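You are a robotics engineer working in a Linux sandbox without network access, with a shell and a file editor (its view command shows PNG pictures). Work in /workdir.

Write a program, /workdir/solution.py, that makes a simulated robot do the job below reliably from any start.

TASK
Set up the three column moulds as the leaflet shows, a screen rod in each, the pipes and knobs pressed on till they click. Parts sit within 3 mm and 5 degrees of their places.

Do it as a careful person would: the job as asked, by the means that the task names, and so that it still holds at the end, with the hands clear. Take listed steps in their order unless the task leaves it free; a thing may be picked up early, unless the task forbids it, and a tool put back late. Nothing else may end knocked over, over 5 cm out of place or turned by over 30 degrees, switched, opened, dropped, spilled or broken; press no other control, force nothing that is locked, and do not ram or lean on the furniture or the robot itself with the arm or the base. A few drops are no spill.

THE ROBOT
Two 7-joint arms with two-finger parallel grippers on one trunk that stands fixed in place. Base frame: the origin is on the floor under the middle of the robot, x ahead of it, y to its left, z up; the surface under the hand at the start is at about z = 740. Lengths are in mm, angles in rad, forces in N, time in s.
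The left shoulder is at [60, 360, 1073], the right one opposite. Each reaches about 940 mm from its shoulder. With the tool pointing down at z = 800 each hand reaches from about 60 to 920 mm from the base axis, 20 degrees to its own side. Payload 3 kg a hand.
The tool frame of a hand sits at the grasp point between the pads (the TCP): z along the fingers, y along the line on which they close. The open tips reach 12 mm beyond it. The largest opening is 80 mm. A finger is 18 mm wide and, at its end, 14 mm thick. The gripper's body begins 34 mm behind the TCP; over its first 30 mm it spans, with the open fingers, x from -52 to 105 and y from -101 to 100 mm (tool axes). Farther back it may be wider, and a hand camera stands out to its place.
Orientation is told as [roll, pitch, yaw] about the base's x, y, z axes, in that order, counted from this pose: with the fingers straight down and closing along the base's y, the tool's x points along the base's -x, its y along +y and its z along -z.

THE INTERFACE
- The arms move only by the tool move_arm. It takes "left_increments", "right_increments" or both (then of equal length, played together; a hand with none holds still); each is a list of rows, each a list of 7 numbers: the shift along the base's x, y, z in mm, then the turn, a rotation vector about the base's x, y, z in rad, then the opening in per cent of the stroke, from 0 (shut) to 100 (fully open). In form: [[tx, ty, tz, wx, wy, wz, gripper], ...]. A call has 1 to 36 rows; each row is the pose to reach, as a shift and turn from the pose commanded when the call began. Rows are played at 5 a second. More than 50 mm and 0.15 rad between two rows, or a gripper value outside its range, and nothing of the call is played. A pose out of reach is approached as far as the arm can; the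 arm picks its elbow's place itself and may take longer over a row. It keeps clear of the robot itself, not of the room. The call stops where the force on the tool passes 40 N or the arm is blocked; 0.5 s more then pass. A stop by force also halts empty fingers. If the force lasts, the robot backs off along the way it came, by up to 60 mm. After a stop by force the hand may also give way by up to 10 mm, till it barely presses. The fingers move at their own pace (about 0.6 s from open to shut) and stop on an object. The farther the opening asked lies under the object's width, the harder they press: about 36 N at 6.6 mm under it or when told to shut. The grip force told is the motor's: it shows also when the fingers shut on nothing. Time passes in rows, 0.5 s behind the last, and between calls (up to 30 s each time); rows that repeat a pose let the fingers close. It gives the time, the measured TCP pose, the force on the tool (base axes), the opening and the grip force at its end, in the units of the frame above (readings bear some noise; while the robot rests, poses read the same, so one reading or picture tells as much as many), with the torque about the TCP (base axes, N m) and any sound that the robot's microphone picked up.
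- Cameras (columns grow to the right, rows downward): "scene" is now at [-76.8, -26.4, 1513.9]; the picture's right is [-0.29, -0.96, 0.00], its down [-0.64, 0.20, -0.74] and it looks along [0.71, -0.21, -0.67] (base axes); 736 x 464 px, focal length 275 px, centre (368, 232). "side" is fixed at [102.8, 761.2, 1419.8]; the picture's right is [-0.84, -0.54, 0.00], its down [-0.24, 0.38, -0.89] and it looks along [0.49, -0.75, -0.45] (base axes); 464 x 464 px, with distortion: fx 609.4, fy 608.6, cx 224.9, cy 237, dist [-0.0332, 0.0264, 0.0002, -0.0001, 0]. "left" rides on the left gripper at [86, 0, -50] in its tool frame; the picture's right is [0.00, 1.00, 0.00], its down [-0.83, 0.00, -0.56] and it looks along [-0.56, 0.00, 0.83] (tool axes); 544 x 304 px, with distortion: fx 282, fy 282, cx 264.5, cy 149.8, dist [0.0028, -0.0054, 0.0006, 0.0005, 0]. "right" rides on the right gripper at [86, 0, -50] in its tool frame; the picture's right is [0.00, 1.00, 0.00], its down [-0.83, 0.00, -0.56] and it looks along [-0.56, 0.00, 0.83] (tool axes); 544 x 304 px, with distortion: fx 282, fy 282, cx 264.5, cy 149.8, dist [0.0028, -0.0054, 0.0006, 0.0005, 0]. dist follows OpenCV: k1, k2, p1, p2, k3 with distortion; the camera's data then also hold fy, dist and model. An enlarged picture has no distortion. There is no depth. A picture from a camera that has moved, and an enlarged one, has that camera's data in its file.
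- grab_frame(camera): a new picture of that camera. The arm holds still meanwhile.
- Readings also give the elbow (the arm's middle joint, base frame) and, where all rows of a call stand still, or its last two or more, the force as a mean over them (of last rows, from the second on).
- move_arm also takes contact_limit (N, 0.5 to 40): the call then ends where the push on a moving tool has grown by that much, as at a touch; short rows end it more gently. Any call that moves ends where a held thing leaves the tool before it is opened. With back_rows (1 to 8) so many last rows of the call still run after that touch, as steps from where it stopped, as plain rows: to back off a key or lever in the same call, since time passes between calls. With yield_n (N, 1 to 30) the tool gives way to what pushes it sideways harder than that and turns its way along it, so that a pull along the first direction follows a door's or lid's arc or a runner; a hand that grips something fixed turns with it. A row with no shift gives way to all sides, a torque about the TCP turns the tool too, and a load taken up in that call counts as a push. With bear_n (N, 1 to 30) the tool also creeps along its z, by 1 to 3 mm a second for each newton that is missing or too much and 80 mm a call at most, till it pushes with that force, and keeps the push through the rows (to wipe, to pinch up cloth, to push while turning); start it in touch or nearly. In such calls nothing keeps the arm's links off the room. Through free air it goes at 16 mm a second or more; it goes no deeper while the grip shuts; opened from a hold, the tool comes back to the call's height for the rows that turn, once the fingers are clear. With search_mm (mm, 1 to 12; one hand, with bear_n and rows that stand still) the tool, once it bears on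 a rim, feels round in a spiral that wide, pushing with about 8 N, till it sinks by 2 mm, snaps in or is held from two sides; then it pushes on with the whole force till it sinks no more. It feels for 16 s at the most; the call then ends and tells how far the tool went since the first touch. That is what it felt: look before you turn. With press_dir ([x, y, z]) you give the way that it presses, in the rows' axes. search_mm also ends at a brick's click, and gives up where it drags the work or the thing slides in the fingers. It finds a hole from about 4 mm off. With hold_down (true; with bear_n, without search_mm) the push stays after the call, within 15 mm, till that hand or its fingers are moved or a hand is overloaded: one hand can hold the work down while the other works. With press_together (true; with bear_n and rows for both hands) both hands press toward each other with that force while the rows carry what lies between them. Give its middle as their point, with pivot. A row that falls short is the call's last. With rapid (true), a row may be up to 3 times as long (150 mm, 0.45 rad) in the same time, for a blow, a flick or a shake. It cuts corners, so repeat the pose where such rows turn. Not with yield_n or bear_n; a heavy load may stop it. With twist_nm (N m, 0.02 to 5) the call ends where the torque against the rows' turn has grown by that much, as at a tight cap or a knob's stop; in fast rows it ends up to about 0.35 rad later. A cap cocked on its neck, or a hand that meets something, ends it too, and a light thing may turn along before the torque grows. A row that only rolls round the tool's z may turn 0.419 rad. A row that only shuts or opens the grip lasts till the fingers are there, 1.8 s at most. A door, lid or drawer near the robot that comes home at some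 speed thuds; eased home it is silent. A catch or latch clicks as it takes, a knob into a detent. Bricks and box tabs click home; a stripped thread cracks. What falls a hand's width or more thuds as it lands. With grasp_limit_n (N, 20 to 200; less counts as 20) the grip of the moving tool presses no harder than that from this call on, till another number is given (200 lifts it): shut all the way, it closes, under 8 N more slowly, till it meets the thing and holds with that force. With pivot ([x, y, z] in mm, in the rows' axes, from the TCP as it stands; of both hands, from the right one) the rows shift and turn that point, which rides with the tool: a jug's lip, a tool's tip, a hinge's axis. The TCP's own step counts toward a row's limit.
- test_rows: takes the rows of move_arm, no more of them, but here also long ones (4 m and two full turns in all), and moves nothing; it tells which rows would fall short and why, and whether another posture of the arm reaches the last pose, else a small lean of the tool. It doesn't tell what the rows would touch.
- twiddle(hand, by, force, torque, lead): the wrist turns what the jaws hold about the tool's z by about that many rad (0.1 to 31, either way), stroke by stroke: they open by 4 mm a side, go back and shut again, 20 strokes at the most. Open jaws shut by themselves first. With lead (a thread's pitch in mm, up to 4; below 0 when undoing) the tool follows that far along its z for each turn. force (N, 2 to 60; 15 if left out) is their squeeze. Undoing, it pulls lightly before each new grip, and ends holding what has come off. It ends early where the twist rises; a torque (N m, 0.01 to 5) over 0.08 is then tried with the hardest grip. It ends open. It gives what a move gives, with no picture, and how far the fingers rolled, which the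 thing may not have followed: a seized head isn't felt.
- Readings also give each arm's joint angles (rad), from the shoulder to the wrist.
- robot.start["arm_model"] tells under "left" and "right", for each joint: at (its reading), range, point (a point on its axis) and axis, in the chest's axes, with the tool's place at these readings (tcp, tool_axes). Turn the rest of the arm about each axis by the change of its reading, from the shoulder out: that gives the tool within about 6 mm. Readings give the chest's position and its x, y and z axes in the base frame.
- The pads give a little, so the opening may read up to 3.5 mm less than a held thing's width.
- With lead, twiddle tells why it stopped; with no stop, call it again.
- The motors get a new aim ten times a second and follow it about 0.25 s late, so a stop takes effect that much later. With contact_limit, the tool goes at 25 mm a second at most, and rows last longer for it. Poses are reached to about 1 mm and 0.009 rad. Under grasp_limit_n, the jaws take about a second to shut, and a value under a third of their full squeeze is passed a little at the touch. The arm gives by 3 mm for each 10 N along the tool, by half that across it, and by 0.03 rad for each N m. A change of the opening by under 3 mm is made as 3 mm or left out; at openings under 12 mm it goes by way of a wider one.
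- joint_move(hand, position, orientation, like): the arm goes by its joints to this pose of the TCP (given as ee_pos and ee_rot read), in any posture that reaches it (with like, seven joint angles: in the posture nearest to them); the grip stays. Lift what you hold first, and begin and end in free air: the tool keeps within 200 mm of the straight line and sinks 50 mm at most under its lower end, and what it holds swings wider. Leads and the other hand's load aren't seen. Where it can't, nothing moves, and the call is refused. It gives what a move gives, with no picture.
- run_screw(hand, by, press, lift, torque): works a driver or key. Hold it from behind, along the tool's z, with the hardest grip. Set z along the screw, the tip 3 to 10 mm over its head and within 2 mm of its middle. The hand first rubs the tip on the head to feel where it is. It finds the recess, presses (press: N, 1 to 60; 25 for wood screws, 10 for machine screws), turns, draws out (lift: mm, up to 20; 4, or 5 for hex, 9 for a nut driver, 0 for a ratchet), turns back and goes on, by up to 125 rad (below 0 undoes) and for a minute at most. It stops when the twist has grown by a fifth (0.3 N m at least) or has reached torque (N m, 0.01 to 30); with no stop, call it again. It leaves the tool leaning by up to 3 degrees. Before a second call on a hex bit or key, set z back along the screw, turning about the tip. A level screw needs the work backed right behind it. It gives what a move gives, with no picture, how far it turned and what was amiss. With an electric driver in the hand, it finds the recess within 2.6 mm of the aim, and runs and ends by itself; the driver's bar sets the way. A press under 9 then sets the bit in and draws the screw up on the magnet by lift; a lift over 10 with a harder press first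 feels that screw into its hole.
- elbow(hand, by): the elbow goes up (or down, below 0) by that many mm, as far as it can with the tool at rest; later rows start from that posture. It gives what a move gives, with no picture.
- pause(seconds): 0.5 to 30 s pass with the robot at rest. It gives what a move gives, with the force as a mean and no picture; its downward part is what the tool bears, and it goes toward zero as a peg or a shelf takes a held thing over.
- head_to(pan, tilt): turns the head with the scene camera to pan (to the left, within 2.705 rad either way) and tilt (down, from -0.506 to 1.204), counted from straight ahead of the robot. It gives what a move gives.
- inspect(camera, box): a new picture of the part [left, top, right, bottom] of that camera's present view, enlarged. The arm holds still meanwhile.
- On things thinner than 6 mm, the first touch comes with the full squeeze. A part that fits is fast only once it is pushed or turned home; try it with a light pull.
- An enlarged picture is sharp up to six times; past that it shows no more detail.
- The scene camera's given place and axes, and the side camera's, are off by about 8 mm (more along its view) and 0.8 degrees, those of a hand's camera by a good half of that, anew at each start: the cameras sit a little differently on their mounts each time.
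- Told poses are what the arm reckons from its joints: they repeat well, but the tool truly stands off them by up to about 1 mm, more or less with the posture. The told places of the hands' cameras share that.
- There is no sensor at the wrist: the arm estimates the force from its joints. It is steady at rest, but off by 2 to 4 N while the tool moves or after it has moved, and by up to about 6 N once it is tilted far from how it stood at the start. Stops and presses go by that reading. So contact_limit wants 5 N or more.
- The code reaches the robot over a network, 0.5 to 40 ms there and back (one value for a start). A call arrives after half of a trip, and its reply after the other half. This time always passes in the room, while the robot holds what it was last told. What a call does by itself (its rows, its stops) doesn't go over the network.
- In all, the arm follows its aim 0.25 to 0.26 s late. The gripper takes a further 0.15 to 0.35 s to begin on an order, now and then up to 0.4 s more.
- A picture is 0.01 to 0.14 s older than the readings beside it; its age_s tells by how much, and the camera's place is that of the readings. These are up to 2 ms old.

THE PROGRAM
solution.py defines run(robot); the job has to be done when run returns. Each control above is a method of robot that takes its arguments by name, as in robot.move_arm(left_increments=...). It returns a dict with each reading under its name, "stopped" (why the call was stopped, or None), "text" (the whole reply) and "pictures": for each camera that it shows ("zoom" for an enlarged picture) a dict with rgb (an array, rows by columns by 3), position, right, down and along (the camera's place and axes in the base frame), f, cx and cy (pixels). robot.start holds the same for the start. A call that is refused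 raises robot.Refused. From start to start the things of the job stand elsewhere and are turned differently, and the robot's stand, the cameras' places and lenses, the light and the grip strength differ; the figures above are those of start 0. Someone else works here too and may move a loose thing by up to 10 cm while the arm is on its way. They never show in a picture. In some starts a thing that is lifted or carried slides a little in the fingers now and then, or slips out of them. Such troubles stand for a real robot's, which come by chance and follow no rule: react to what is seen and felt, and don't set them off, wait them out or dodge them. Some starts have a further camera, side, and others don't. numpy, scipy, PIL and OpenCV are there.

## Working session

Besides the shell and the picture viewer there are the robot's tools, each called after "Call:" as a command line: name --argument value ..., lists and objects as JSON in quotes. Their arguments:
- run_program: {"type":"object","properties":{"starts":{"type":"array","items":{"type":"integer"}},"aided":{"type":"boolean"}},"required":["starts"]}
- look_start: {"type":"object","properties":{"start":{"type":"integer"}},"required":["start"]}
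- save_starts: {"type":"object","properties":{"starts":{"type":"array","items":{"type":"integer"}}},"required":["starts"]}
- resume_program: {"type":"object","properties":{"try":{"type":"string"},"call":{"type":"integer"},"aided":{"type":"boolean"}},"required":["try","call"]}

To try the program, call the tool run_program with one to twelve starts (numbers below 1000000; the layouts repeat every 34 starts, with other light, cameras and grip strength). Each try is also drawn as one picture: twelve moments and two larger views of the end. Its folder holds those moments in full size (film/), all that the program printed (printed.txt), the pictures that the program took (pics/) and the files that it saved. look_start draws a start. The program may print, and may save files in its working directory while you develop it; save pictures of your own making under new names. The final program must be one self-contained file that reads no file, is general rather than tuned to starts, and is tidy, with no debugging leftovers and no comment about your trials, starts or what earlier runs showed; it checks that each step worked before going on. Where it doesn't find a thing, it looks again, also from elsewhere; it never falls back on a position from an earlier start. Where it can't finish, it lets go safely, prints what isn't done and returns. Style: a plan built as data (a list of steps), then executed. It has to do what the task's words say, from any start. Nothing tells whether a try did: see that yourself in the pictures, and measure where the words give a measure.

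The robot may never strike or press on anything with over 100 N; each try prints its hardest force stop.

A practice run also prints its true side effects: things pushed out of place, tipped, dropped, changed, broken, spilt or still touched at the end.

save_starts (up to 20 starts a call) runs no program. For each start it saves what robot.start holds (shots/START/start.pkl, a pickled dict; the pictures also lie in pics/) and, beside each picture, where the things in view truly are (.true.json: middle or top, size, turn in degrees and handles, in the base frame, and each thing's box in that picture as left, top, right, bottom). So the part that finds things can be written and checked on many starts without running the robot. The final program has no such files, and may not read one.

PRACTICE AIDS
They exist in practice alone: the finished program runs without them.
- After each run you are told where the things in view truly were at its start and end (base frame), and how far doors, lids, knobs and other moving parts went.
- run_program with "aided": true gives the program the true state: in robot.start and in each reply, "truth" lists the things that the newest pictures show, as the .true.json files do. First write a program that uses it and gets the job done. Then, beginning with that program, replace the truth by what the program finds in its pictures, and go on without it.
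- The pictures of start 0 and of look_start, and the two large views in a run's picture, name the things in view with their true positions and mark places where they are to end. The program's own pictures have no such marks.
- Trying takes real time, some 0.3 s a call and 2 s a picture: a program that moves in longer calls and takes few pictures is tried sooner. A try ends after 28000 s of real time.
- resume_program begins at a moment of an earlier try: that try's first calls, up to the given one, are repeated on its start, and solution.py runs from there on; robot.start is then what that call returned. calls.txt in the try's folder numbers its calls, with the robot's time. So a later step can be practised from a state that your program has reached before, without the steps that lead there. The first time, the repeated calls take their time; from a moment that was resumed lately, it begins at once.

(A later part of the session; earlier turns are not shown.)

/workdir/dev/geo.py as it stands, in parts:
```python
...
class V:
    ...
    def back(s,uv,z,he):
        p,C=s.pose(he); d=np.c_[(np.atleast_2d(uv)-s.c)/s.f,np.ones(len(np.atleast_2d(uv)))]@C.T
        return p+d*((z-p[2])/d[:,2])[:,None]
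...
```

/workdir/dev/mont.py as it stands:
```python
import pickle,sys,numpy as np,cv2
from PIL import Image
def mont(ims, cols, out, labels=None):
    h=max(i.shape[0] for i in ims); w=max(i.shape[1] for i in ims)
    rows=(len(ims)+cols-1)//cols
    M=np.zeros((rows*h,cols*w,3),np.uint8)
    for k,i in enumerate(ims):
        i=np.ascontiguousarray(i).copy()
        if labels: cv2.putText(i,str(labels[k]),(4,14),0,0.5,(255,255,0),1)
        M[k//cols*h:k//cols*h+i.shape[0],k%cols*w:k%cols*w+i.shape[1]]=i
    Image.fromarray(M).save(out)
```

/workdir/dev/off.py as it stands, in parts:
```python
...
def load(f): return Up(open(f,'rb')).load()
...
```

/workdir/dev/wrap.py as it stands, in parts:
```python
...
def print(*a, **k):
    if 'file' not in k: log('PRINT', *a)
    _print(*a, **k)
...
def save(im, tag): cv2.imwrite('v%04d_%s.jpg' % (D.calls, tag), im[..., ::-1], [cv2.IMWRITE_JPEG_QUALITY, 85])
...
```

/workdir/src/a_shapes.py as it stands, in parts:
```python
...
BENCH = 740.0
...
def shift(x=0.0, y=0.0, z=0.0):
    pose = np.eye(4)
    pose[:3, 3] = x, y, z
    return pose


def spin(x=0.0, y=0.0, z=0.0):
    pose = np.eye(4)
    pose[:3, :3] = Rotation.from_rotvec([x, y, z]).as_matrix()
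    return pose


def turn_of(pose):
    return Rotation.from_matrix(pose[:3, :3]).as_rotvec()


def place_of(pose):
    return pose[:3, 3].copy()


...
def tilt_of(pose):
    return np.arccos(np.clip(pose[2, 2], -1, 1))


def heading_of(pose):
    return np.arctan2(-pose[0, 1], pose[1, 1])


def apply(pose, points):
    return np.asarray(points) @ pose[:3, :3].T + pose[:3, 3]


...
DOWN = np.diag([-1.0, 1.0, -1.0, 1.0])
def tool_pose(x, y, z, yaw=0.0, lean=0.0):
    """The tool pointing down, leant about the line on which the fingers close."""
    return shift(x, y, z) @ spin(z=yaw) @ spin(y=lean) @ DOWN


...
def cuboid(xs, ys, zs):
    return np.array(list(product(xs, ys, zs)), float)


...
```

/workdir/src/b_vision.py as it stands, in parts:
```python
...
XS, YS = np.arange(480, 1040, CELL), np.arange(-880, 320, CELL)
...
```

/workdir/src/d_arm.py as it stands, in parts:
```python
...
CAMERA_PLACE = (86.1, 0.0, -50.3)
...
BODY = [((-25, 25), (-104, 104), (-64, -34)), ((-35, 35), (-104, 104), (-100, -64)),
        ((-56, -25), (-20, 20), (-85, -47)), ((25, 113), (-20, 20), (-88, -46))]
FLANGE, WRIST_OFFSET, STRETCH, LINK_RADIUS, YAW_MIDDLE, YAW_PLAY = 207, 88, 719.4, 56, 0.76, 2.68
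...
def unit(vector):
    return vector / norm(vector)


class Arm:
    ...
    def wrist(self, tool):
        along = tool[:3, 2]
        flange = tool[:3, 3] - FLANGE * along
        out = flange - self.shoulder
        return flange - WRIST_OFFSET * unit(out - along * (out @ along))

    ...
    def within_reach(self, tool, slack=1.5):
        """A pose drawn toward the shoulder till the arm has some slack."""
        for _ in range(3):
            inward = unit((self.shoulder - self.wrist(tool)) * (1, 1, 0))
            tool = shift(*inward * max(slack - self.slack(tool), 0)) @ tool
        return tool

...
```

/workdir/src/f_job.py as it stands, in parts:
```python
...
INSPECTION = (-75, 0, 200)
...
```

```bash
cd /workdir; grep -n -i -B3 -A6 "stop" runs/019_start12/log.txt | cut -c1-260 | head -220
```

```text
33-  77   128 == STEP 1 bung 0.0
34-  77   128    missing ['bung']
35-  79   133    suspects bung ['[ 650.76 -687.58  757.  ] 0 (1.00 0.99)'] cpu 1
36:  84   142       ! stopped in row 10 (right hand): the force on the tool passed its limit at 40 N (the readin []
37-  84   142    identify bung True [ 648.35 -686.41  757.  ] tilt 180 head -2 rate 0.95 2 true[649.0, -687.0, 757.0] tilt 180 d=[-0.65  0.59  0.  ] cpu 1
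38-  84   142    still missing [] after 1 views
39-  84   142       tilted foot bung [649.0, -687.0, 757.0] 180
40-  84   142 fetch right pipe [813.   -69.84] lean 0.17 hold 50 0.0 [600.  32.] cost 151
41-  86   150    sight [-0.89 -1.73] 1.00 0.90 true[813.0, -71.0, 795.0] tilt 0 d=[-0.89 -0.56  0.  ]
42-  88   151    sight [0.29 0.28] 0.97 0.88 true[813.0, -71.0, 795.0] tilt 0 d=[-0.6  -0.29  0.  ]
--
66- 125   218    inhand [ 1.38 -0.33  0.58] [0. 1. 3.] 0.51 1.00 true[625.0, -712.0, 821.0] tilt 101 d=[ 0.19 -0.91  0.24]
67- 128   221    lower True F [-0.6 -0.2  7.3] tcp [ 622.6 -711.4  768.1] w 54.4
68- 128   221    let go F [-0.6 -0.2  7.3] tcp [ 622.6 -711.4  768.1] w 54.4
69: 136   237       ! stopped in row 8 (right hand): the force on the tool passed its limit at 40 N (the reading []
70- 136   237    identify bung True [ 639.   -755.09  757.  ] tilt 180 head 0 rate 0.89 2 true[639.0, -756.0, 757.0] tilt 180 d=[-0.    0.91  0.  ] cpu 1
71- 137   237    righting bung 180 bung to tilt 90 lift 2.6 lean 56 > 34 cpu 3
72- 137   237 fetch right bung [ 639.   -755.09] lean 2.16 hold 56 0.0 [ 615.5  -697.28] cost 127
73- 139   246    sight [ 0.01 -1.18] 0.86 1.00 true[639.0, -756.0, 757.0] tilt 180 d=[ 0.01 -0.27  0.  ]
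74- 141   248    sight [-0.12 -0.17] 0.95 1.00 true[639.0, -756.0, 757.0] tilt 180 d=[-0.11 -0.44  0.  ]
75- 143   251    lower True F [0.  0.  2.1] tcp [ 639.3 -756.2  765.5] w 73.5
76- 144   253    held [0.17 0.02 0.17] [ 3. -4. -4.] w 54.9 grip 34.2
77: 145   259       ! stopped in row 25 (right hand): the force on the tool passed its limit at 40 N (the readin []
78: 145   259 PRINT Trying again, as the right arm was stopped on its way.
79- 147   264    inhand [ 0.52 -0.28 -1.13] [ 19.   7. -59.] 0.54 1.00 true[649.0, -688.0, 818.0] tilt 143 d=[ 0.03 -0.42 -0.88]
80- 150   268    lower True F [-0.3  0.4  2.4] tcp [ 650.4 -692.   772.3] w 54.9
81- 150   268    let go F [-0.3  0.4  2.4] tcp [ 650.4 -692.   772.3] w 54.9
82: 158   284       ! stopped in row 10 (right hand): the force on the tool passed its limit at 40 N (the readin []
83- 158   284    identify bung True [ 635.18 -670.66  757.  ] tilt 180 head -0 rate 0.90 2 true[635.0, -672.0, 757.0] tilt 180 d=[0.18 1.34 0.  ] cpu 1
84- 159   284    righting bung 180 bung to tilt 123 lift 0.0 lean 7 > 50 cpu 3
85- 159   284 fetch right bung [ 635.18 -670.66] lean 3.02 hold 56 0.0 [ 598.14 -697.86] cost 77
86- 161   293    sight [ 0.06 -0.41] 1.00 0.91 true[635.0, -672.0, 757.0] tilt 180 d=[0.24 0.93 0.  ]
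87- 163   295    sight [0.19 0.06] 1.00 0.99 true[635.0, -672.0, 757.0] tilt 180 d=[0.43 0.99 0.  ]
88- 165   298    lower True F [-0.2  0.4  1.2] tcp [ 635.3 -670.8  756.3] w 74.0
--
90- 169   310    inhand [ 0.87  0.2  -0.5 ] [ -2.   0. -13.] 0.44 1.00 true[601.0, -711.0, 818.0] tilt 123 d=[-0.49 -1.   -0.3 ]
91- 171   312    lower True F [-0.7 -1.8  5. ] tcp [ 600.2 -712.4  765.9] w 55.0
92- 171   312    let go F [-0.7 -1.8  5. ] tcp [ 600.2 -712.4  765.9] w 55.0
93: 179   327       ! stopped in row 8 (right hand): the force on the tool passed its limit at 40 N (the reading []
94- 179   327    identify bung True [ 580.54 -719.14  765.66] tilt 123 head -51 rate 0.95 2 true[581.0, -720.0, 766.0] tilt 123 d=[-0.46  0.86 -0.34] cpu 1
95- 180   327    righting bung 123 bung to tilt 101 lift 0.0 lean 35 > 57 cpu 2
96- 180   327 fetch right bung [ 571.55 -708.07] lean 2.76 hold 56 0.0 [ 597.83 -695.48] cost 114
97: 181   332       ! stopped in row 3 (right hand): the force on the tool passed its limit at 40 N (the reading []
98: 181   332 PRINT Trying again, as the right arm was stopped on its way.
99- 182   332    righting bung 123 bung to tilt 101 lift 0.0 lean 35 > 57 cpu 2
100- 182   332 fetch right bung [ 571.55 -708.07] lean 2.76 hold 56 0.0 [ 597.83 -695.48] cost 114
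101: 183   336       ! stopped in row 3 (right hand): the force on the tool passed its limit at 40 N (the reading []
102: 183   336 PRINT Trying again, as the right arm was stopped on its way.
103- 184   336    righting bung 123 bung to tilt 101 lift 0.0 lean 35 > 57 cpu 2
104- 184   336 fetch right bung [ 571.55 -708.07] lean 2.76 hold 56 0.0 [ 597.83 -695.48] cost 114
105- 186   344    sight [-0.2  -1.22] 1.00 0.97 true[581.0, -720.0, 766.0] tilt 123 d=[-0.33 -0.08 -0.34]
106- 188   346    sight [0.36 0.07] 1.00 1.00 true[581.0, -720.0, 766.0] tilt 123 d=[-0.08 -0.1  -0.34]
107- 190   350    lower True F [-0.7 -1.3  2.4] tcp [ 581.1 -721.3  765.6] w 73.8
108- 191   351    held [-0.19  0.08  0.09] [-4. -5.  2.] w 55.0 grip 34.0
109- 193   357    inhand [1.06 0.62 0.16] [ 6.  1. -3.] 0.50 1.00 true[601.0, -711.0, 821.0] tilt 102 d=[-0.3  -0.18  0.16]
110- 196   361    lower True F [-0.7  0.4  7.7] tcp [ 599.5 -714.1  768.3] w 55.0
111- 196   361    let go F [-0.7  0.4  7.7] tcp [ 599.5 -714.1  768.3] w 55.0
112: 204   376       ! stopped in row 7 (right hand): the force on the tool passed its limit at 40 N (the reading []
113- 204   376    identify bung True [ 605.66 -761.58  757.  ] tilt 180 head 1 rate 0.86 2 true[606.0, -762.0, 757.0] tilt 180 d=[-0.34  0.42  0.  ] cpu 1
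114- 205   376    righting bung 180 bung to tilt 90 lift 2.6 lean 56 > 34 cpu 2
115- 205   376 fetch right bung [ 605.66 -761.58] lean 2.16 hold 56 0.0 [ 591.5  -697.28] cost 149
116: 206   381       ! stopped in row 2 (right hand): the force on the tool passed its limit at 40 N (the reading []
117: 206   381 PRINT Trying again, as the right arm was stopped on its way.
118- 207   381    righting bung 180 bung to tilt 90 lift 2.6 lean 56 > 34 cpu 3
119- 207   381 fetch right bung [ 605.66 -761.58] lean 2.16 hold 56 0.0 [ 591.5  -697.28] cost 149
120: 208   386       ! stopped in row 3 (right hand): the force on the tool passed its limit at 40 N (the reading []
121: 208   386 PRINT Trying again, as the right arm was stopped on its way.
122- 209   386    righting bung 180 bung to tilt 90 lift 2.6 lean 56 > 34 cpu 3
123- 209   386 fetch right bung [ 605.66 -761.58] lean 2.16 hold 56 0.0 [ 591.5  -697.28] cost 149
124: 210   391       ! stopped in row 2 (right hand): the force on the tool passed its limit at 40 N (the reading []
125: 210   391 PRINT Trying again, as the right arm was stopped on its way.
126- 211   391    righting bung 180 bung to tilt 90 lift 2.6 lean 56 > 34 cpu 3
127- 211   391 fetch right bung [ 605.66 -761.58] lean 2.16 hold 56 0.0 [ 591.5  -697.28] cost 149
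128: 212   396       ! stopped in row 3 (right hand): the force on the tool passed its limit at 40 N (the reading []
129: 212   396 PRINT Trying again, as the right arm was stopped on its way.
130- 213   396    righting bung 180 bung to tilt 90 lift 2.6 lean 56 > 34 cpu 3
131- 213   396 fetch right bung [ 605.66 -761.58] lean 2.16 hold 56 0.0 [ 591.5  -697.28] cost 149
132: 214   401       ! stopped in row 3 (right hand): the force on the tool passed its limit at 40 N (the reading []
133: 214   401 PRINT Trying again, as the right arm was stopped on its way.
134- 215   401    righting bung 180 bung to tilt 90 lift 2.6 lean 56 > 34 cpu 3
135- 215   401 fetch right bung [ 605.66 -761.58] lean 2.16 hold 56 0.0 [ 591.5  -697.28] cost 149
136: 216   406       ! stopped in row 3 (right hand): the force on the tool passed its limit at 40 N (the reading []
137: 216   406 PRINT Trying again, as the right arm was stopped on its way.
138- 217   406    righting bung 180 bung to tilt 90 lift 2.6 lean 56 > 34 cpu 3
139- 217   406 fetch right bung [ 605.66 -761.58] lean 2.16 hold 56 0.0 [ 591.5  -697.28] cost 149
140- 219   413    sight [-0.08 -1.42] 0.89 0.99 true[606.0, -762.0, 757.0] tilt 180 d=[-0.43 -1.    0.  ]
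141- 221   415    sight [ 0.19 -0.06] 0.95 1.00 true[606.0, -762.0, 757.0] tilt 180 d=[-0.24 -1.06  0.  ]
142- 223   418    lower True F [ 0.1 -0.3  2.7] tcp [ 606.2 -762.7  765.6] w 74.0
143- 224   421    held [ 0.48 -0.03  0.1 ] [-0.  3.  5.] w 54.8 grip 33.5
144: 225   426       ! stopped in row 24 (right hand): the force on the tool passed its limit at 40 N (the readin []
145: 225   426 PRINT Trying again, as the right arm was stopped on its way.
146- 227   431    inhand [ 0.5  -0.23 -0.49] [ 13.   4. -41.] 0.54 1.00 true[649.0, -688.0, 817.0] tilt 147 d=[-0.33 -0.45 -0.02]
147- 230   435    lower True F [-0.6 -0.2  3.6] tcp [ 649.7 -691.7  772. ] w 54.8
148- 230   435    let go F [-0.6 -0.2  3.6] tcp [ 649.7 -691.7  772. ] w 54.8
149: 238   450       ! stopped in row 11 (right hand): the force on the tool passed its limit at 40 N (the readin []
150- 238   450    identify bung True [ 635.35 -670.75  757.  ] tilt 0 head 0 rate 0.89 2 true[635.0, -670.0, 757.0] tilt 180 d=[ 0.35 -0.75  0.  ] cpu 1
151- 238   450 fetch right bung [ 635.35 -670.75] lean 0.32 hold 44 0.0 final cost 33
152- 240   456    sight [-0.11 -0.18] 0.94 0.98 true[635.0, -670.0, 757.0] tilt 180 d=[ 0.24 -0.93  0.  ]
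153- 242   458    sight [0. 0.] 0.99 0.45 true[635.0, -670.0, 757.0] tilt 180 d=[ 0.24 -0.93  0.  ]
154- 242   458 PRINT Trying again, as a part is not where it was.
155- 242   458 PRINT Giving up, as the bung could not be put in its place.
```

```bash
cd /workdir; sed -n '80,86p;134,138p;143,147p' runs/019_start12/calls.txt | cut -c1-600; ls runs/019_start12/pics | head -30; ls runs/019_start12/film; ls start0/pics shots 2>/dev/null | head -50; cat start0/pics/000_scene.json
```

```text
80 137.1 s move_arm
81 137.1 s inspect
82 139.2 s move_arm
83 139.3 s inspect
84 141.8 s move_arm
85 150.0 s move_arm
86 150.1 s grab_frame
134 235.2 s move_arm
135 235.2 s inspect
136 237.3 s move_arm
137 242.1 s test_rows
138 246.1 s move_arm
143 251.2 s move_arm
144 253.2 s move_arm
145 258.8 s move_arm
146 264.2 s move_arm
147 264.2 s inspect
000_left.json
000_left.png
000_right.json
000_right.png
000_scene.json
000_scene.png
000_side.json
000_side.png
003_right.json
003_right.png
006_zoom.json
006_zoom.png
008_zoom.json
008_zoom.png
011_zoom.json
011_zoom.png
013_zoom.json
013_zoom.png
016_right.json
016_right.png
018_right.json
018_right.png
020_right.json
020_right.png
023_right.json
023_right.png
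025_right.json
025_right.png
027_right.json
027_right.png
00_0s.png
01_25s.png
02_52s.png
03_83s.png
04_110s.png
05_133s.png
06_173s.png
07_208s.png
08_264s.png
09_331s.png
10_390s.png
11_463s.png
shots:
0
1
10
11
12
13
14
15
16
17
18
19
2
3
4
5
6
7
8
9

start0/pics:
000_left.json
000_left.png
000_right.json
000_right.png
000_scene.json
000_scene.png
000_side.json
000_side.png
{"position": [-76.8, -26.4, 1513.9], "right": [-0.2902, -0.957, 0.0], "down": [-0.6444, 0.1954, -0.7393], "along": [0.7075, -0.2145, -0.6733], "f": 275.1, "cx": 368.0, "cy": 232.0, "age_s": 0.033}
```

View /workdir/start0/pics/000_scene.png

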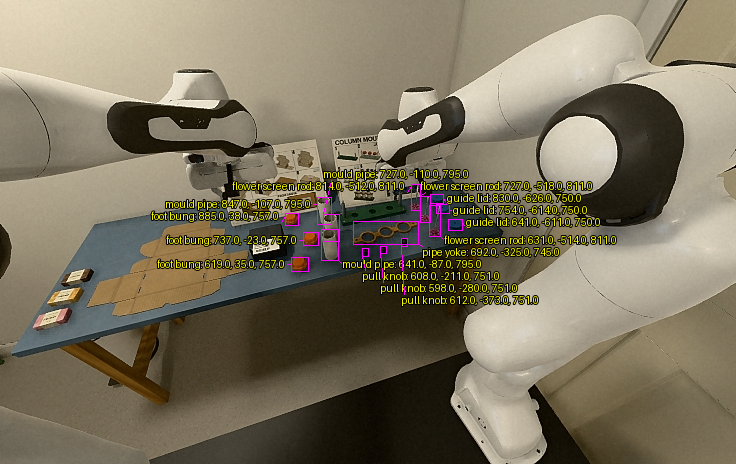

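```bash
cd /workdir; python -c "
from PIL import Image
ims=[Image.open('runs/019_start12/film/'+n) for n in ('08_264s.png','09_331s.png','10_390s.png','05_133s.png')]
print([i.size for i in ims])
w,h=ims[0].size
o=Image.new('RGB',(2*w,2*h))
for k,i in enumerate(ims): o.paste(i,((k%2)*w,(k//2)*h))
o.save('/tmp/m.png')
"; ls runs/019_start12/pics | tail -60 | tr '\n' ' '; cat shots/0/pics/000_scene.true.json | head -c 2500
```

```text
[(640, 400), (640, 400), (640, 400), (640, 400)]
123_right.json 123_right.png 129_zoom.json 129_zoom.png 137_zoom.json 137_zoom.png 141_right.json 141_right.png 143_right.json 143_right.png 150_zoom.json 150_zoom.png 160_zoom.json 160_zoom.png 162_zoom.json 162_zoom.png 167_right.json 167_right.png 169_right.json 169_right.png 176_zoom.json 176_zoom.png 185_zoom.json 185_zoom.png 187_zoom.json 187_zoom.png 191_right.json 191_right.png 194_right.json 194_right.png 200_zoom.json 200_zoom.png 208_zoom.json 208_zoom.png 210_zoom.json 210_zoom.png 219_right.json 219_right.png 221_right.json 221_right.png 227_zoom.json 227_zoom.png 236_zoom.json 236_zoom.png 238_zoom.json 238_zoom.png 256_right.json 256_right.png 258_right.json 258_right.png 264_zoom.json 264_zoom.png 273_zoom.json 273_zoom.png 275_zoom.json 275_zoom.png 278_right.json 278_right.png 280_right.json 280_right.png {"time_s": 0.0, "things": [{"name": "foot bung", "centre": [619.0, 35.0, 757.0], "size": [56.0, 56.0, 34.0], "yaw": -112.0, "tilt": 0, "foot_top_z": [740.0, 774.0], "box": [291, 257, 308, 271]}, {"name": "flower screen rod", "centre": [631.0, -514.0, 811.0], "size": [43.0, 43.0, 142.0], "yaw": -110.0, "tilt": 0, "foot_top_z": [740.0, 882.0], "box": [429, 205, 440, 236]}, {"name": "guide lid", "centre": [641.0, -611.0, 750.0], "size": [56.0, 56.0, 20.0], "yaw": -61.0, "tilt":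 0, "foot_top_z": [740.0, 760.0], "box": [448, 219, 462, 230]}, {"name": "foot bung", "centre": [737.0, -23.0, 757.0], "size": [56.0, 56.0, 34.0], "yaw": -91.0, "tilt": 0, "foot_top_z": [740.0, 774.0], "box": [303, 232, 318, 245]}, {"name": "flower screen rod", "centre": [727.0, -518.0, 811.0], "size": [43.0, 43.0, 142.0], "yaw": -84.0, "tilt": 0, "foot_top_z": [740.0, 882.0], "box": [420, 196, 430, 222]}, {"name": "guide lid", "centre": [754.0, -614.0, 750.0], "size": [56.0, 56.0, 20.0], "yaw": -88.0, "tilt": 0, "foot_top_z": [740.0, 760.0], "box": [436, 204, 449, 213]}, {"name": "foot bung", "centre": [885.0, 38.0, 757.0], "size": [56.0, 56.0, 34.0], "yaw": -83.0, "tilt": 0, "foot_top_z": [740.0, 774.0], "box": [285, 213, 298, 225]}, {"name": "flower screen rod", "centre": [814.0, -512.0, 811.0], "size": [43.0, 43.0, 142.0], "yaw": -106.0, "tilt": 0, "foot_top_z": [740.0, 882.0], "box": [411, 184, 420, 210]}, {"name": "guide lid", "centre": [830.0, -626.0, 750.0], "size": [56.0, 56.0, 20.0], "yaw": -91.0, "tilt": 0, "foot_top_z": [740.0, 760.0], "box": [430, 194, 443, 203]}, {"name": "pipe yoke", "centre": [692.0, -325.0, 745.0], "size": [282.0, 64.0, 10.0], "yaw": -85.0, "tilt": 0, "foot_top_z": [740.0, 750.0], "box": [353, 221, 418, 244]}, {"name": "mould pipe", "centre": [641.0, -87.0, 795.0], "size": [50.0, 49.0, 110.0], "yaw": 27.0, "tilt": 0, "foot_top_z": [740.0, 850.0], "box": [321, 229, 338, 260]}, {"name": "pull knob", "centre": [608.0, -211.0, 751.0], "size": [23.0, 23.0, 22.0], "yaw": 18.0, "tilt": 0, "foot_top_z": [740.0, 762.0], "box": [362, 248, 368, 256]}, {"name": "mould pipe", "centre": [727.0, -110.0, 795.0], "size": [50.0, 49.0, 110.0], "yaw": 2.0, "tilt": 0, "foot_top_z": [740.0, 850.0], "box": [323, 214, 339, 241]}, {"name": "pull knob", "centre":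 [598.0, -280.0, 751.0], "size": [23.0, 23.0, 22.0], "yaw": -6.0, "tilt": 0, "foot_top_z": [740.0, 762.0], "box": [380, 246, 386, 253]}, {"name": "mould pipe", "centre": [847.0, -107.0, 795.0], "size": [50.0, 49.0, 110.0
```

View /tmp/m.png

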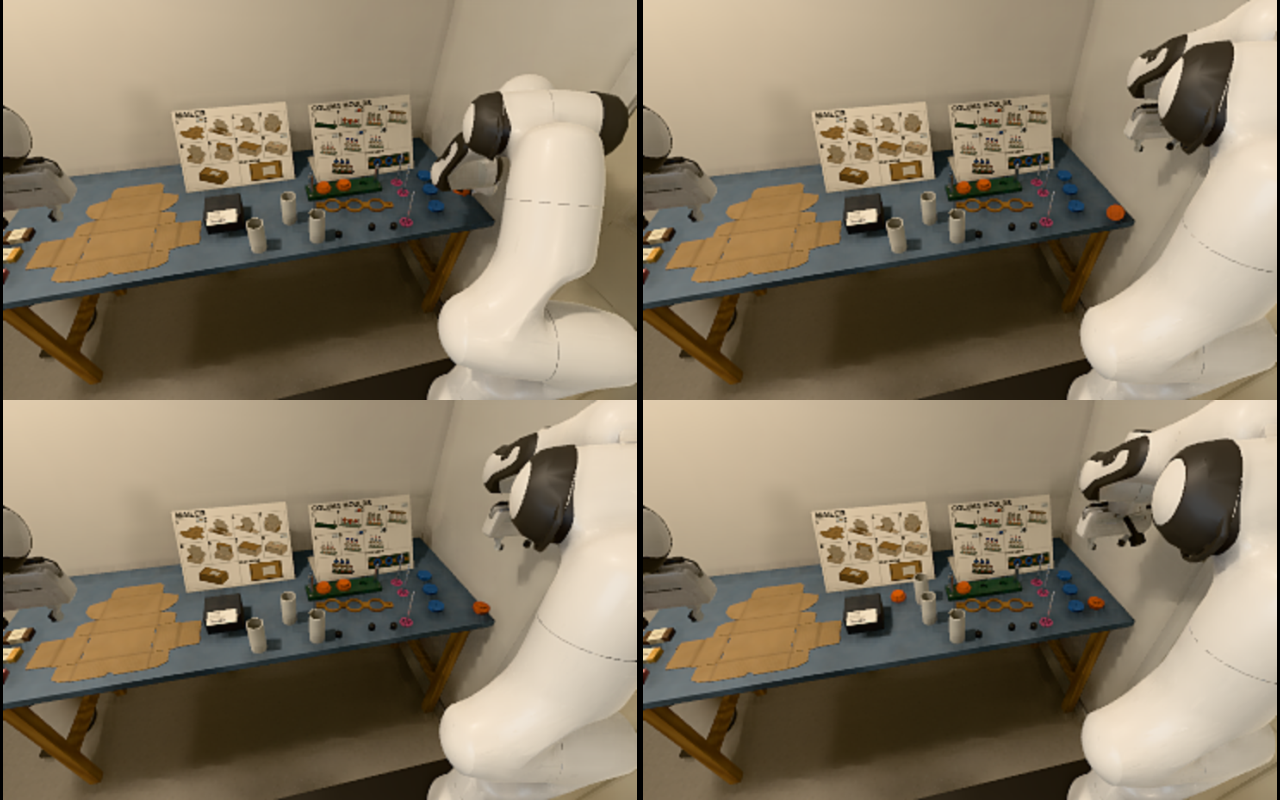

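```bash
cd /workdir; cat dev/off.py; cat dev/t9.py; grep -h "survey cpu" runs/012_*/log.txt runs/019*/log.txt | cut -c1-150; ls runs/*/state_00[23]*.pkl | wc -l
```

```text
import sys,pickle,time,glob,io; sys.path.insert(0,'dev')
from mont import mont
for _f in sorted(glob.glob('src/[a-y]_*.py')): exec(compile(open(_f).read(),_f,'exec'))
np.set_printoptions(precision=2,suppress=True,linewidth=160)
SH={s.name:s for s in [*KIT,BASE]}; _Job=Job
class Up(pickle.Unpickler):
    def persistent_load(s,n): return None if n=='robot' else globals()[n[6:]] if n.startswith('class ') else SH[n]
def load(f): return Up(open(f,'rb')).load()
def view(f):
    rgb,d,things,ld,held,truth=load(f); v=View.__new__(View); v.__dict__.update(d); v.rgb=np.float32(rgb)
    v.things,v.load,v.held,v.truth=things,ld,held,truth; return v
def draw(v,things,others=None,window=0.6,k=1):
    im=cv2.resize(np.uint8(v.rgb),None,fx=k,fy=k,interpolation=cv2.INTER_CUBIC)
    for t in things:
        e,_=v.edges(t,window,v.cover([o for o in (things if others is None else others) if o is not t]))
        if e is None: continue
        for u,w,g in zip(v.project(e.points),e.weights,e.gaps):
            cv2.circle(im,tuple(np.int32(((u+.5)*k-.5)*16)),10,(0,255,255) if w>.3 and abs(g)<window else (255,0,0),-1,cv2.LINE_AA,4)
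    return cv2.rotate(im,cv2.ROTATE_180)
def six(p): return '%s %s'%(place_of(p),(turn_of(p)*1000).round())
exec(open('dev/t1.py').read())
import json
CL=pickle.load(open('dev/clutter.pkl','rb'))
class FakeRobot: pass
def load(s):
    r=FakeRobot(); r.start=pickle.load(open(f'shots/{s}/start.pkl','rb'))
    tr={}
    for f in glob.glob(f'shots/{s}/pics/*.true.json'):
        for t in json.load(open(f))['things']: tr[(t['name'],tuple(t['centre']))]=t
    b=Bench(Thing(BASE,shift(824.5,-310,740))); b.things+=truth_things(tr.values())
    b.clutter,b.front,b.back=CL[s if s in CL and s!=3 else 10]
    return b,[Arm(r,'right'),Arm(r,'left')]
Z={BUNG:8,PIPE:30,YOKE:95,ROD:42,LID:132,KNOB:172}
if __name__=='__main__':
  for s in map(int,sys.argv[1:]):
    b,arms=load(s); P=Planner(b,arms); out=''; t0=time.time()
    for sh in Z:
        out+=' |'+sh.name
        for y in ([0] if sh is YOKE else SOCKETS):
            seat=b.base.pose@shift(0,y,Z[sh])
            for _ in range(5):
                leg=P.next_leg(sh,seat)
                if leg is None: out+=' NONE %s'%[place_of(t.pose)[:2] for t in b.loose(sh)]; b.loose(sh) and b.things.remove(b.loose(sh)[0]); break
                lean=tilt_of(leg.grip@DOWN); cl=b.cloud([leg.thing])
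                g=[leg.arm.clearance(p@leg.grip,opening_of(leg.hold),cl) for p in (leg.source,leg.goal)]
                out+=' %s%s%.0f/%.0f,%.0f'%('' if leg.final else '[%s %s>%s]'%(leg.arm.side[0],leg.thing.shape.name,place_of(leg.goal)[:2].astype(int)),'F' if leg.hold.width==56 and sh is BUNG else '',np.degrees(lean),*g)+('s' if leg.hold.short else '')
                leg.thing.pose=leg.goal
                if leg.final: leg.thing.seated=True; break
    print(s,'%.0fs'%(time.time()-t0),out)
  23    28 survey cpu 8 base [ 825.82 -309.47  740.  ] [0. 0. 0.] cam [-1.81  1.12  1.23] [ 2.  3. -5.] missing []
  23    30 survey cpu 8 base [ 824.24 -309.9   740.  ] [0. 0. 0.] cam [-1.52 -1.3   2.75] [-1. -0.  5.] missing []
  31    48 survey cpu 12 base [ 825.29 -309.72  740.  ] [0. 0. 0.] cam [-0.83 -1.03 -3.58] [-4.  9.  1.] missing []
  23    29 survey cpu 8 base [ 824.52 -309.62  740.  ] [0. 0. 0.] cam [-1.75  7.89 -2.3 ] [ 8.  3. -1.] missing []
  23    31 survey cpu 8 base [ 824.95 -311.11  740.  ] [ 0.  0. -2.] cam [0.63 0.49 9.33] [-0.  4.  5.] missing []
  23    30 survey cpu 9 base [ 824.43 -309.82  740.  ] [ 0.  0. -1.] cam [ 1.22 -0.95  1.21] [  6.   3. -10.] missing []
  23    30 survey cpu 8 base [ 824.7  -310.38  740.  ] [ 0.  0. -0.] cam [-1.71 -3.74  1.56] [ 1. -3. -0.] missing []
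  23    29 survey cpu 8 base [ 824.5  -310.44  740.  ] [0. 0. 1.] cam [-1.19  3.3   3.62] [ 4. -3. -5.] missing []
  23    29 survey cpu 8 base [ 823.24 -309.51  740.  ] [ 0.  0. -0.] cam [ -0.79  -0.15 -11.86] [-6. -8. 11.] missing []
  23    29 survey cpu 9 base [ 824.81 -310.05  740.  ] [ 0.  0. -1.] cam [-3.42 -0.81  3.92] [ 3. -8. -0.] missing []
  23    29 survey cpu 10 base [ 825.27 -309.44  740.  ] [0. 0. 1.] cam [1.48 1.31 2.6 ] [ 6. -7.  4.] missing []
  23    30 survey cpu 10 base [ 823.59 -310.6   740.  ] [ 0.  0. -1.] cam [ 0.03 -7.08  0.6 ] [ 3. -2. -0.] missing []
  23    29 survey cpu 9 base [ 824.58 -309.2   740.  ] [0. 0. 1.] cam [-2.12  6.22 -2.54] [ 5.  5. -1.] missing []
  23    29 survey cpu 8 base [ 826.33 -310.19  740.  ] [ 0.  0. -1.] cam [ 2.33 -0.    2.78] [ 9. -7.  6.] missing []
29
```

```bash
cd /workdir; cat dev/t20.py; cat dev/t21.py; cat dev/ed.py
```

```text
_a=open('dev/t9.py').read().split("if __name__")[0]; exec(_a)
Arm.reaches=lambda s,st: True
rng=np.random.default_rng(int(sys.argv[1])); import collections; R=collections.Counter()
for s in map(int,sys.argv[2:]):
    b,arms=load(s); P=Planner(b,arms)
    for sh in Z:
        ys=[0] if sh is YOKE else SOCKETS
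        if sh is not YOKE:
            part=b.loose(sh)[rng.integers(3)]; old=part.pose; tilt=rng.choice(sh.lies)
            b.things.remove(part)
            for _ in range(200):
                part.pose=shift(*place_of(old)[:2]+rng.normal(0,40,2),BENCH)@spin(z=rng.uniform(0,7))@sh.lie(tilt)
                if b.holds(part.cloud(),2).all() and cKDTree(b.cloud()[:,:2]).query(part.cloud()[:,:2])[0].min()>2: break
            else: part.pose=old
            b.things.append(part); out=''; t0=time.time(); p0=part.pose; k=0
            for n in range(12):
                leg=P.next_leg(sh,b.base.pose@shift(0,ys[k],Z[sh]))
                if leg is None: out+=' NONE'; break
                g=leg.goal
                if leg.final: leg.thing.seated=True; k+=1; out+=' .'
                elif leg.thing.fallen():
                    tl=tilt_of(g); h=np.arctan2(g[1,2],g[0,2]); m=Thing(sh,g).middle()
                    tl=0 if tl<=sh.sway+1e-6 else min(sh.lies,key=lambda l:abs(l-tl))
                    g=shift(*m[:2],BENCH)@spin(z=h)@sh.lie(tl); out+=' %s>%.0f@%s'%(leg.arm.side[0],np.degrees(tl),m[:2].astype(int))
                else: out+=' [%s]'%leg.thing.shape.name
                leg.thing.pose=g
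                if k==3: break
            R[sh.name,k==3]+=1
            if k<3 or n>6: print(s,sh.name,'%.0f'%np.degrees(tilt),Thing(sh,p0).middle()[:2].astype(int),'h%.0f'%np.degrees(np.arctan2(p0[1,2],p0[0,2])),out,'%.0fs'%(time.time()-t0),flush=True)
        for t,y in zip([t for t in b.things if t.shape is sh],ys): t.pose=b.base.pose@shift(0,y,Z[sh]); t.seated=True
print(sorted(R.items()))
_a=open('dev/t9.py').read().split("if __name__")[0]; exec(_a)
Arm.reaches=lambda s,st: True
rng=np.random.default_rng(int(sys.argv[1])); import collections; R=collections.Counter()
for s in map(int,sys.argv[2:]):
    b,arms=load(s); P=Planner(b,arms); t0=time.time(); out=''; bad=0
    for sh in Z:
        ys=[0] if sh is YOKE else SOCKETS; k=0; when=rng.integers(len(ys)); out+=' |'+sh.name[0]
        for n in range(12):
            leg=P.next_leg(sh,b.base.pose@shift(0,ys[k],Z[sh]))
            if leg is None: out+=' NONE'; break
            if k==when:
                when=-1; part=leg.thing; old=part.pose; b.things.remove(part)
                for _ in range(200):
                    a=rng.uniform(0,7); part.pose=shift(*rng.uniform(30,100)*np.array([np.cos(a),np.sin(a)]))@old
                    if b.holds(part.cloud(),8).all() and cKDTree(b.cloud()[:,:2]).query(part.cloud()[:,:2])[0].min()>8: break
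                else: part.pose=old
                b.things.append(part); out+=' (%s%s)'%(part.shape.name[0],place_of(part.pose)[:2].astype(int)); continue
            if leg.final: leg.thing.seated=True; k+=1; out+=' .'
            else: out+=' [%s]'%leg.thing.shape.name
            leg.thing.pose=leg.goal
            if k==len(ys): break
        R[sh.name,k==len(ys)]+=1; bad+=k<len(ys) or n>7
        for t,y in zip([t for t in b.things if t.shape is sh],ys): t.pose=b.base.pose@shift(0,y,Z[sh]); t.seated=True
    if bad: print(s,out,'%.0fs'%(time.time()-t0),flush=True)
print(sorted(R.items()))
def sub(p,*pairs):
    s=open(p).read()
    for a,b in pairs:
        assert a in s,(p,a); s=s.replace(a,b)
    open(p,'w').write(s)
def cut(p,a,b,new):
    s=open(p).read(); i=s.index(a); j=s.index(b,i+1) if b else len(s)
    open(p,'w').write(s[:i]+new+s[j:])
```

```bash
cd /workdir; cat > /tmp/w1.py <<'E'
exec(open('dev/off.py').read())
for d in sorted(glob.glob('runs/01[2-9]_*')):
    fs=sorted(glob.glob(d+'/state_*.pkl'))
    if not fs: continue
    try: j=load(fs[0])
    except Exception as e: print(d,e); continue
    b=j.bench; open_=b.back>XS[0]
    c=b.clutter; tall=c[(c[:,2]>1000)&(c[:,0]<800)]
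    print(d,'end',YS[open_.argmax()],'left',YS[len(YS)-1-open_[::-1].argmax()],'gaps',(~open_[open_.argmax():]).sum(),'tall y',np.unique(tall[:,1]), 'back@-700 %.0f front %.0f'%(b.back[90],b.front[90]))
E
python /tmp/w1.py
```

```text
runs/012_start1 end -786.0 left 318.0 gaps 0 tall y [-792.] back@-700 1038 front 550
runs/012_start10 end -786.0 left 318.0 gaps 0 tall y [-792.] back@-700 1038 front 552
runs/012_start11 end -786.0 left 318.0 gaps 0 tall y [-792.] back@-700 1038 front 548
runs/012_start12 end -786.0 left 318.0 gaps 0 tall y [-792.] back@-700 1038 front 550
runs/012_start13 end -786.0 left 318.0 gaps 0 tall y [-792.] back@-700 1038 front 556
runs/012_start2 end -786.0 left 318.0 gaps 0 tall y [-792.] back@-700 1038 front 548
runs/012_start3 end -786.0 left 318.0 gaps 0 tall y [-792.] back@-700 1038 front 548
runs/012_start5 end -786.0 left 318.0 gaps 0 tall y [-792.] back@-700 1038 front 548
runs/012_start6 end -786.0 left 318.0 gaps 0 tall y [-792.] back@-700 1038 front 546
runs/012_start7 end -786.0 left 318.0 gaps 0 tall y [-792.] back@-700 1038 front 550
runs/012_start8 end -786.0 left 318.0 gaps 0 tall y [-792.] back@-700 1038 front 550
runs/012_start9 end -786.0 left 318.0 gaps 0 tall y [-792.] back@-700 1038 front 546
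runs/014_start0 end -786.0 left 318.0 gaps 0 tall y [-792.] back@-700 1038 front 550
runs/014_start13 end -788.0 left 318.0 gaps 0 tall y [-792.] back@-700 1038 front 554
runs/015_start13 end -788.0 left 318.0 gaps 0 tall y [-792.] back@-700 1038 front 548
runs/015_start3 end -786.0 left 318.0 gaps 0 tall y [-792.] back@-700 1038 front 550
runs/016_start13 end -788.0 left 318.0 gaps 0 tall y [-792.] back@-700 1038 front 548
runs/017_start13 end -788.0 left 318.0 gaps 0 tall y [-792.] back@-700 1038 front 548
runs/018_start13 end -788.0 left 318.0 gaps 0 tall y [-792.] back@-700 1038 front 548
runs/019_start12 end -786.0 left 318.0 gaps 0 tall y [-792.] back@-700 1038 front 548
runs/019_start18 end -786.0 left 318.0 gaps 0 tall y [-792.] back@-700 1038 front 550
```

```bash
cd /workdir; cat > /tmp/w2.py <<'E'
exec(open('dev/off.py').read())
import json
j=load('runs/019_start12/state_0077.pkl'); arm=j.right; b=j.bench
C=np.vstack([cuboid(*x) for x in BODY])
def miny(tool):
    w=arm.wrist(tool); back=unit(arm.shoulder-w); ac=75*unit(np.cross(back,tool[:3,2]))
    return 'hand %.0f flange %.0f wrist %.0f'%(apply(tool,C)[:,1].min(), apply(tool,(0,0,-FLANGE))[1]-56, min((w+ac)[1],(w-ac)[1])-56)
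for m in [(650.76,-687.58),(622,-712),(650,-692),(600,-712)]:
    out=np.arctan2(m[1]+360,m[0]-60)
    for turn in (-.8,0,.8):
        g=arm.within_reach(shift(*m,BENCH)@spin(z=out+turn)@tool_pose(*INSPECTION),5)
        print(m,turn,miny(g))
mount=shift(*CAMERA_PLACE)@spin(y=-0.596)@spin(z=np.pi/2)
for f in sorted(glob.glob('runs/019_start12/pics/*_right.json')):
    p=json.load(open(f)); ax=np.column_stack([p[n] for n in ('right','down','along')])
    t=shift(*p['position'])@spin(*turn_of(ax))@inv(mount)
    if t[1,3]<-600: print(f[-14:],place_of(t),'lean %.2f head %.2f'%(tilt_of(t@DOWN),heading_of(t)),miny(t))
E
python /tmp/w2.py
```

```text
(650.76, -687.58) -0.8 hand -676 flange -671 wrist -704
(650.76, -687.58) 0 hand -759 flange -707 wrist -730
(650.76, -687.58) 0.8 hand -819 flange -765 wrist -778
(622, -712) -0.8 hand -698 flange -695 wrist -721
(622, -712) 0 hand -779 flange -728 wrist -745
(622, -712) 0.8 hand -839 flange -786 wrist -793
(650, -692) -0.8 hand -680 flange -675 wrist -707
(650, -692) 0 hand -763 flange -711 wrist -733
(650, -692) 0.8 hand -823 flange -769 wrist -782
(600, -712) -0.8 hand -697 flange -694 wrist -719
(600, -712) 0 hand -777 flange -727 wrist -742
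(600, -712) 0.8 hand -838 flange -785 wrist -789
141_right.json [ 648.57 -685.69  911.08] lean 0.36 head -1.08 hand -745 flange -678 wrist -712
143_right.json [ 649.48 -685.74  811.81] lean 0.36 head -1.08 hand -745 flange -678 wrist -716
167_right.json [ 639.82 -756.25  913.19] lean 0.98 head 1.58 hand -781 flange -641 wrist -674
169_right.json [ 638.84 -757.73  812.99] lean 0.98 head 1.58 hand -783 flange -642 wrist -683
191_right.json [ 636.15 -669.66  910.95] lean 0.12 head -1.58 hand -720 flange -700 wrist -728
194_right.json [ 636.55 -670.14  811.09] lean 0.12 head -1.58 hand -720 flange -701 wrist -730
219_right.json [ 582.67 -719.55  914.08] lean 0.61 head 2.25 hand -786 flange -683 wrist -716
221_right.json [ 583.24 -721.05  832.12] lean 0.61 head 2.28 hand -789 flange -687 wrist -724
256_right.json [ 606.41 -762.6   913.46] lean 0.98 head 1.58 hand -787 flange -646 wrist -680
258_right.json [ 606.67 -763.95  812.66] lean 0.98 head 1.58 hand -789 flange -648 wrist -690
278_right.json [ 635.62 -669.84  911.73] lean 0.32 head -1.31 hand -712 flange -664 wrist -698
280_right.json [ 635.68 -670.65  811.5 ] lean 0.32 head -1.30 hand -713 flange -665 wrist -703
```

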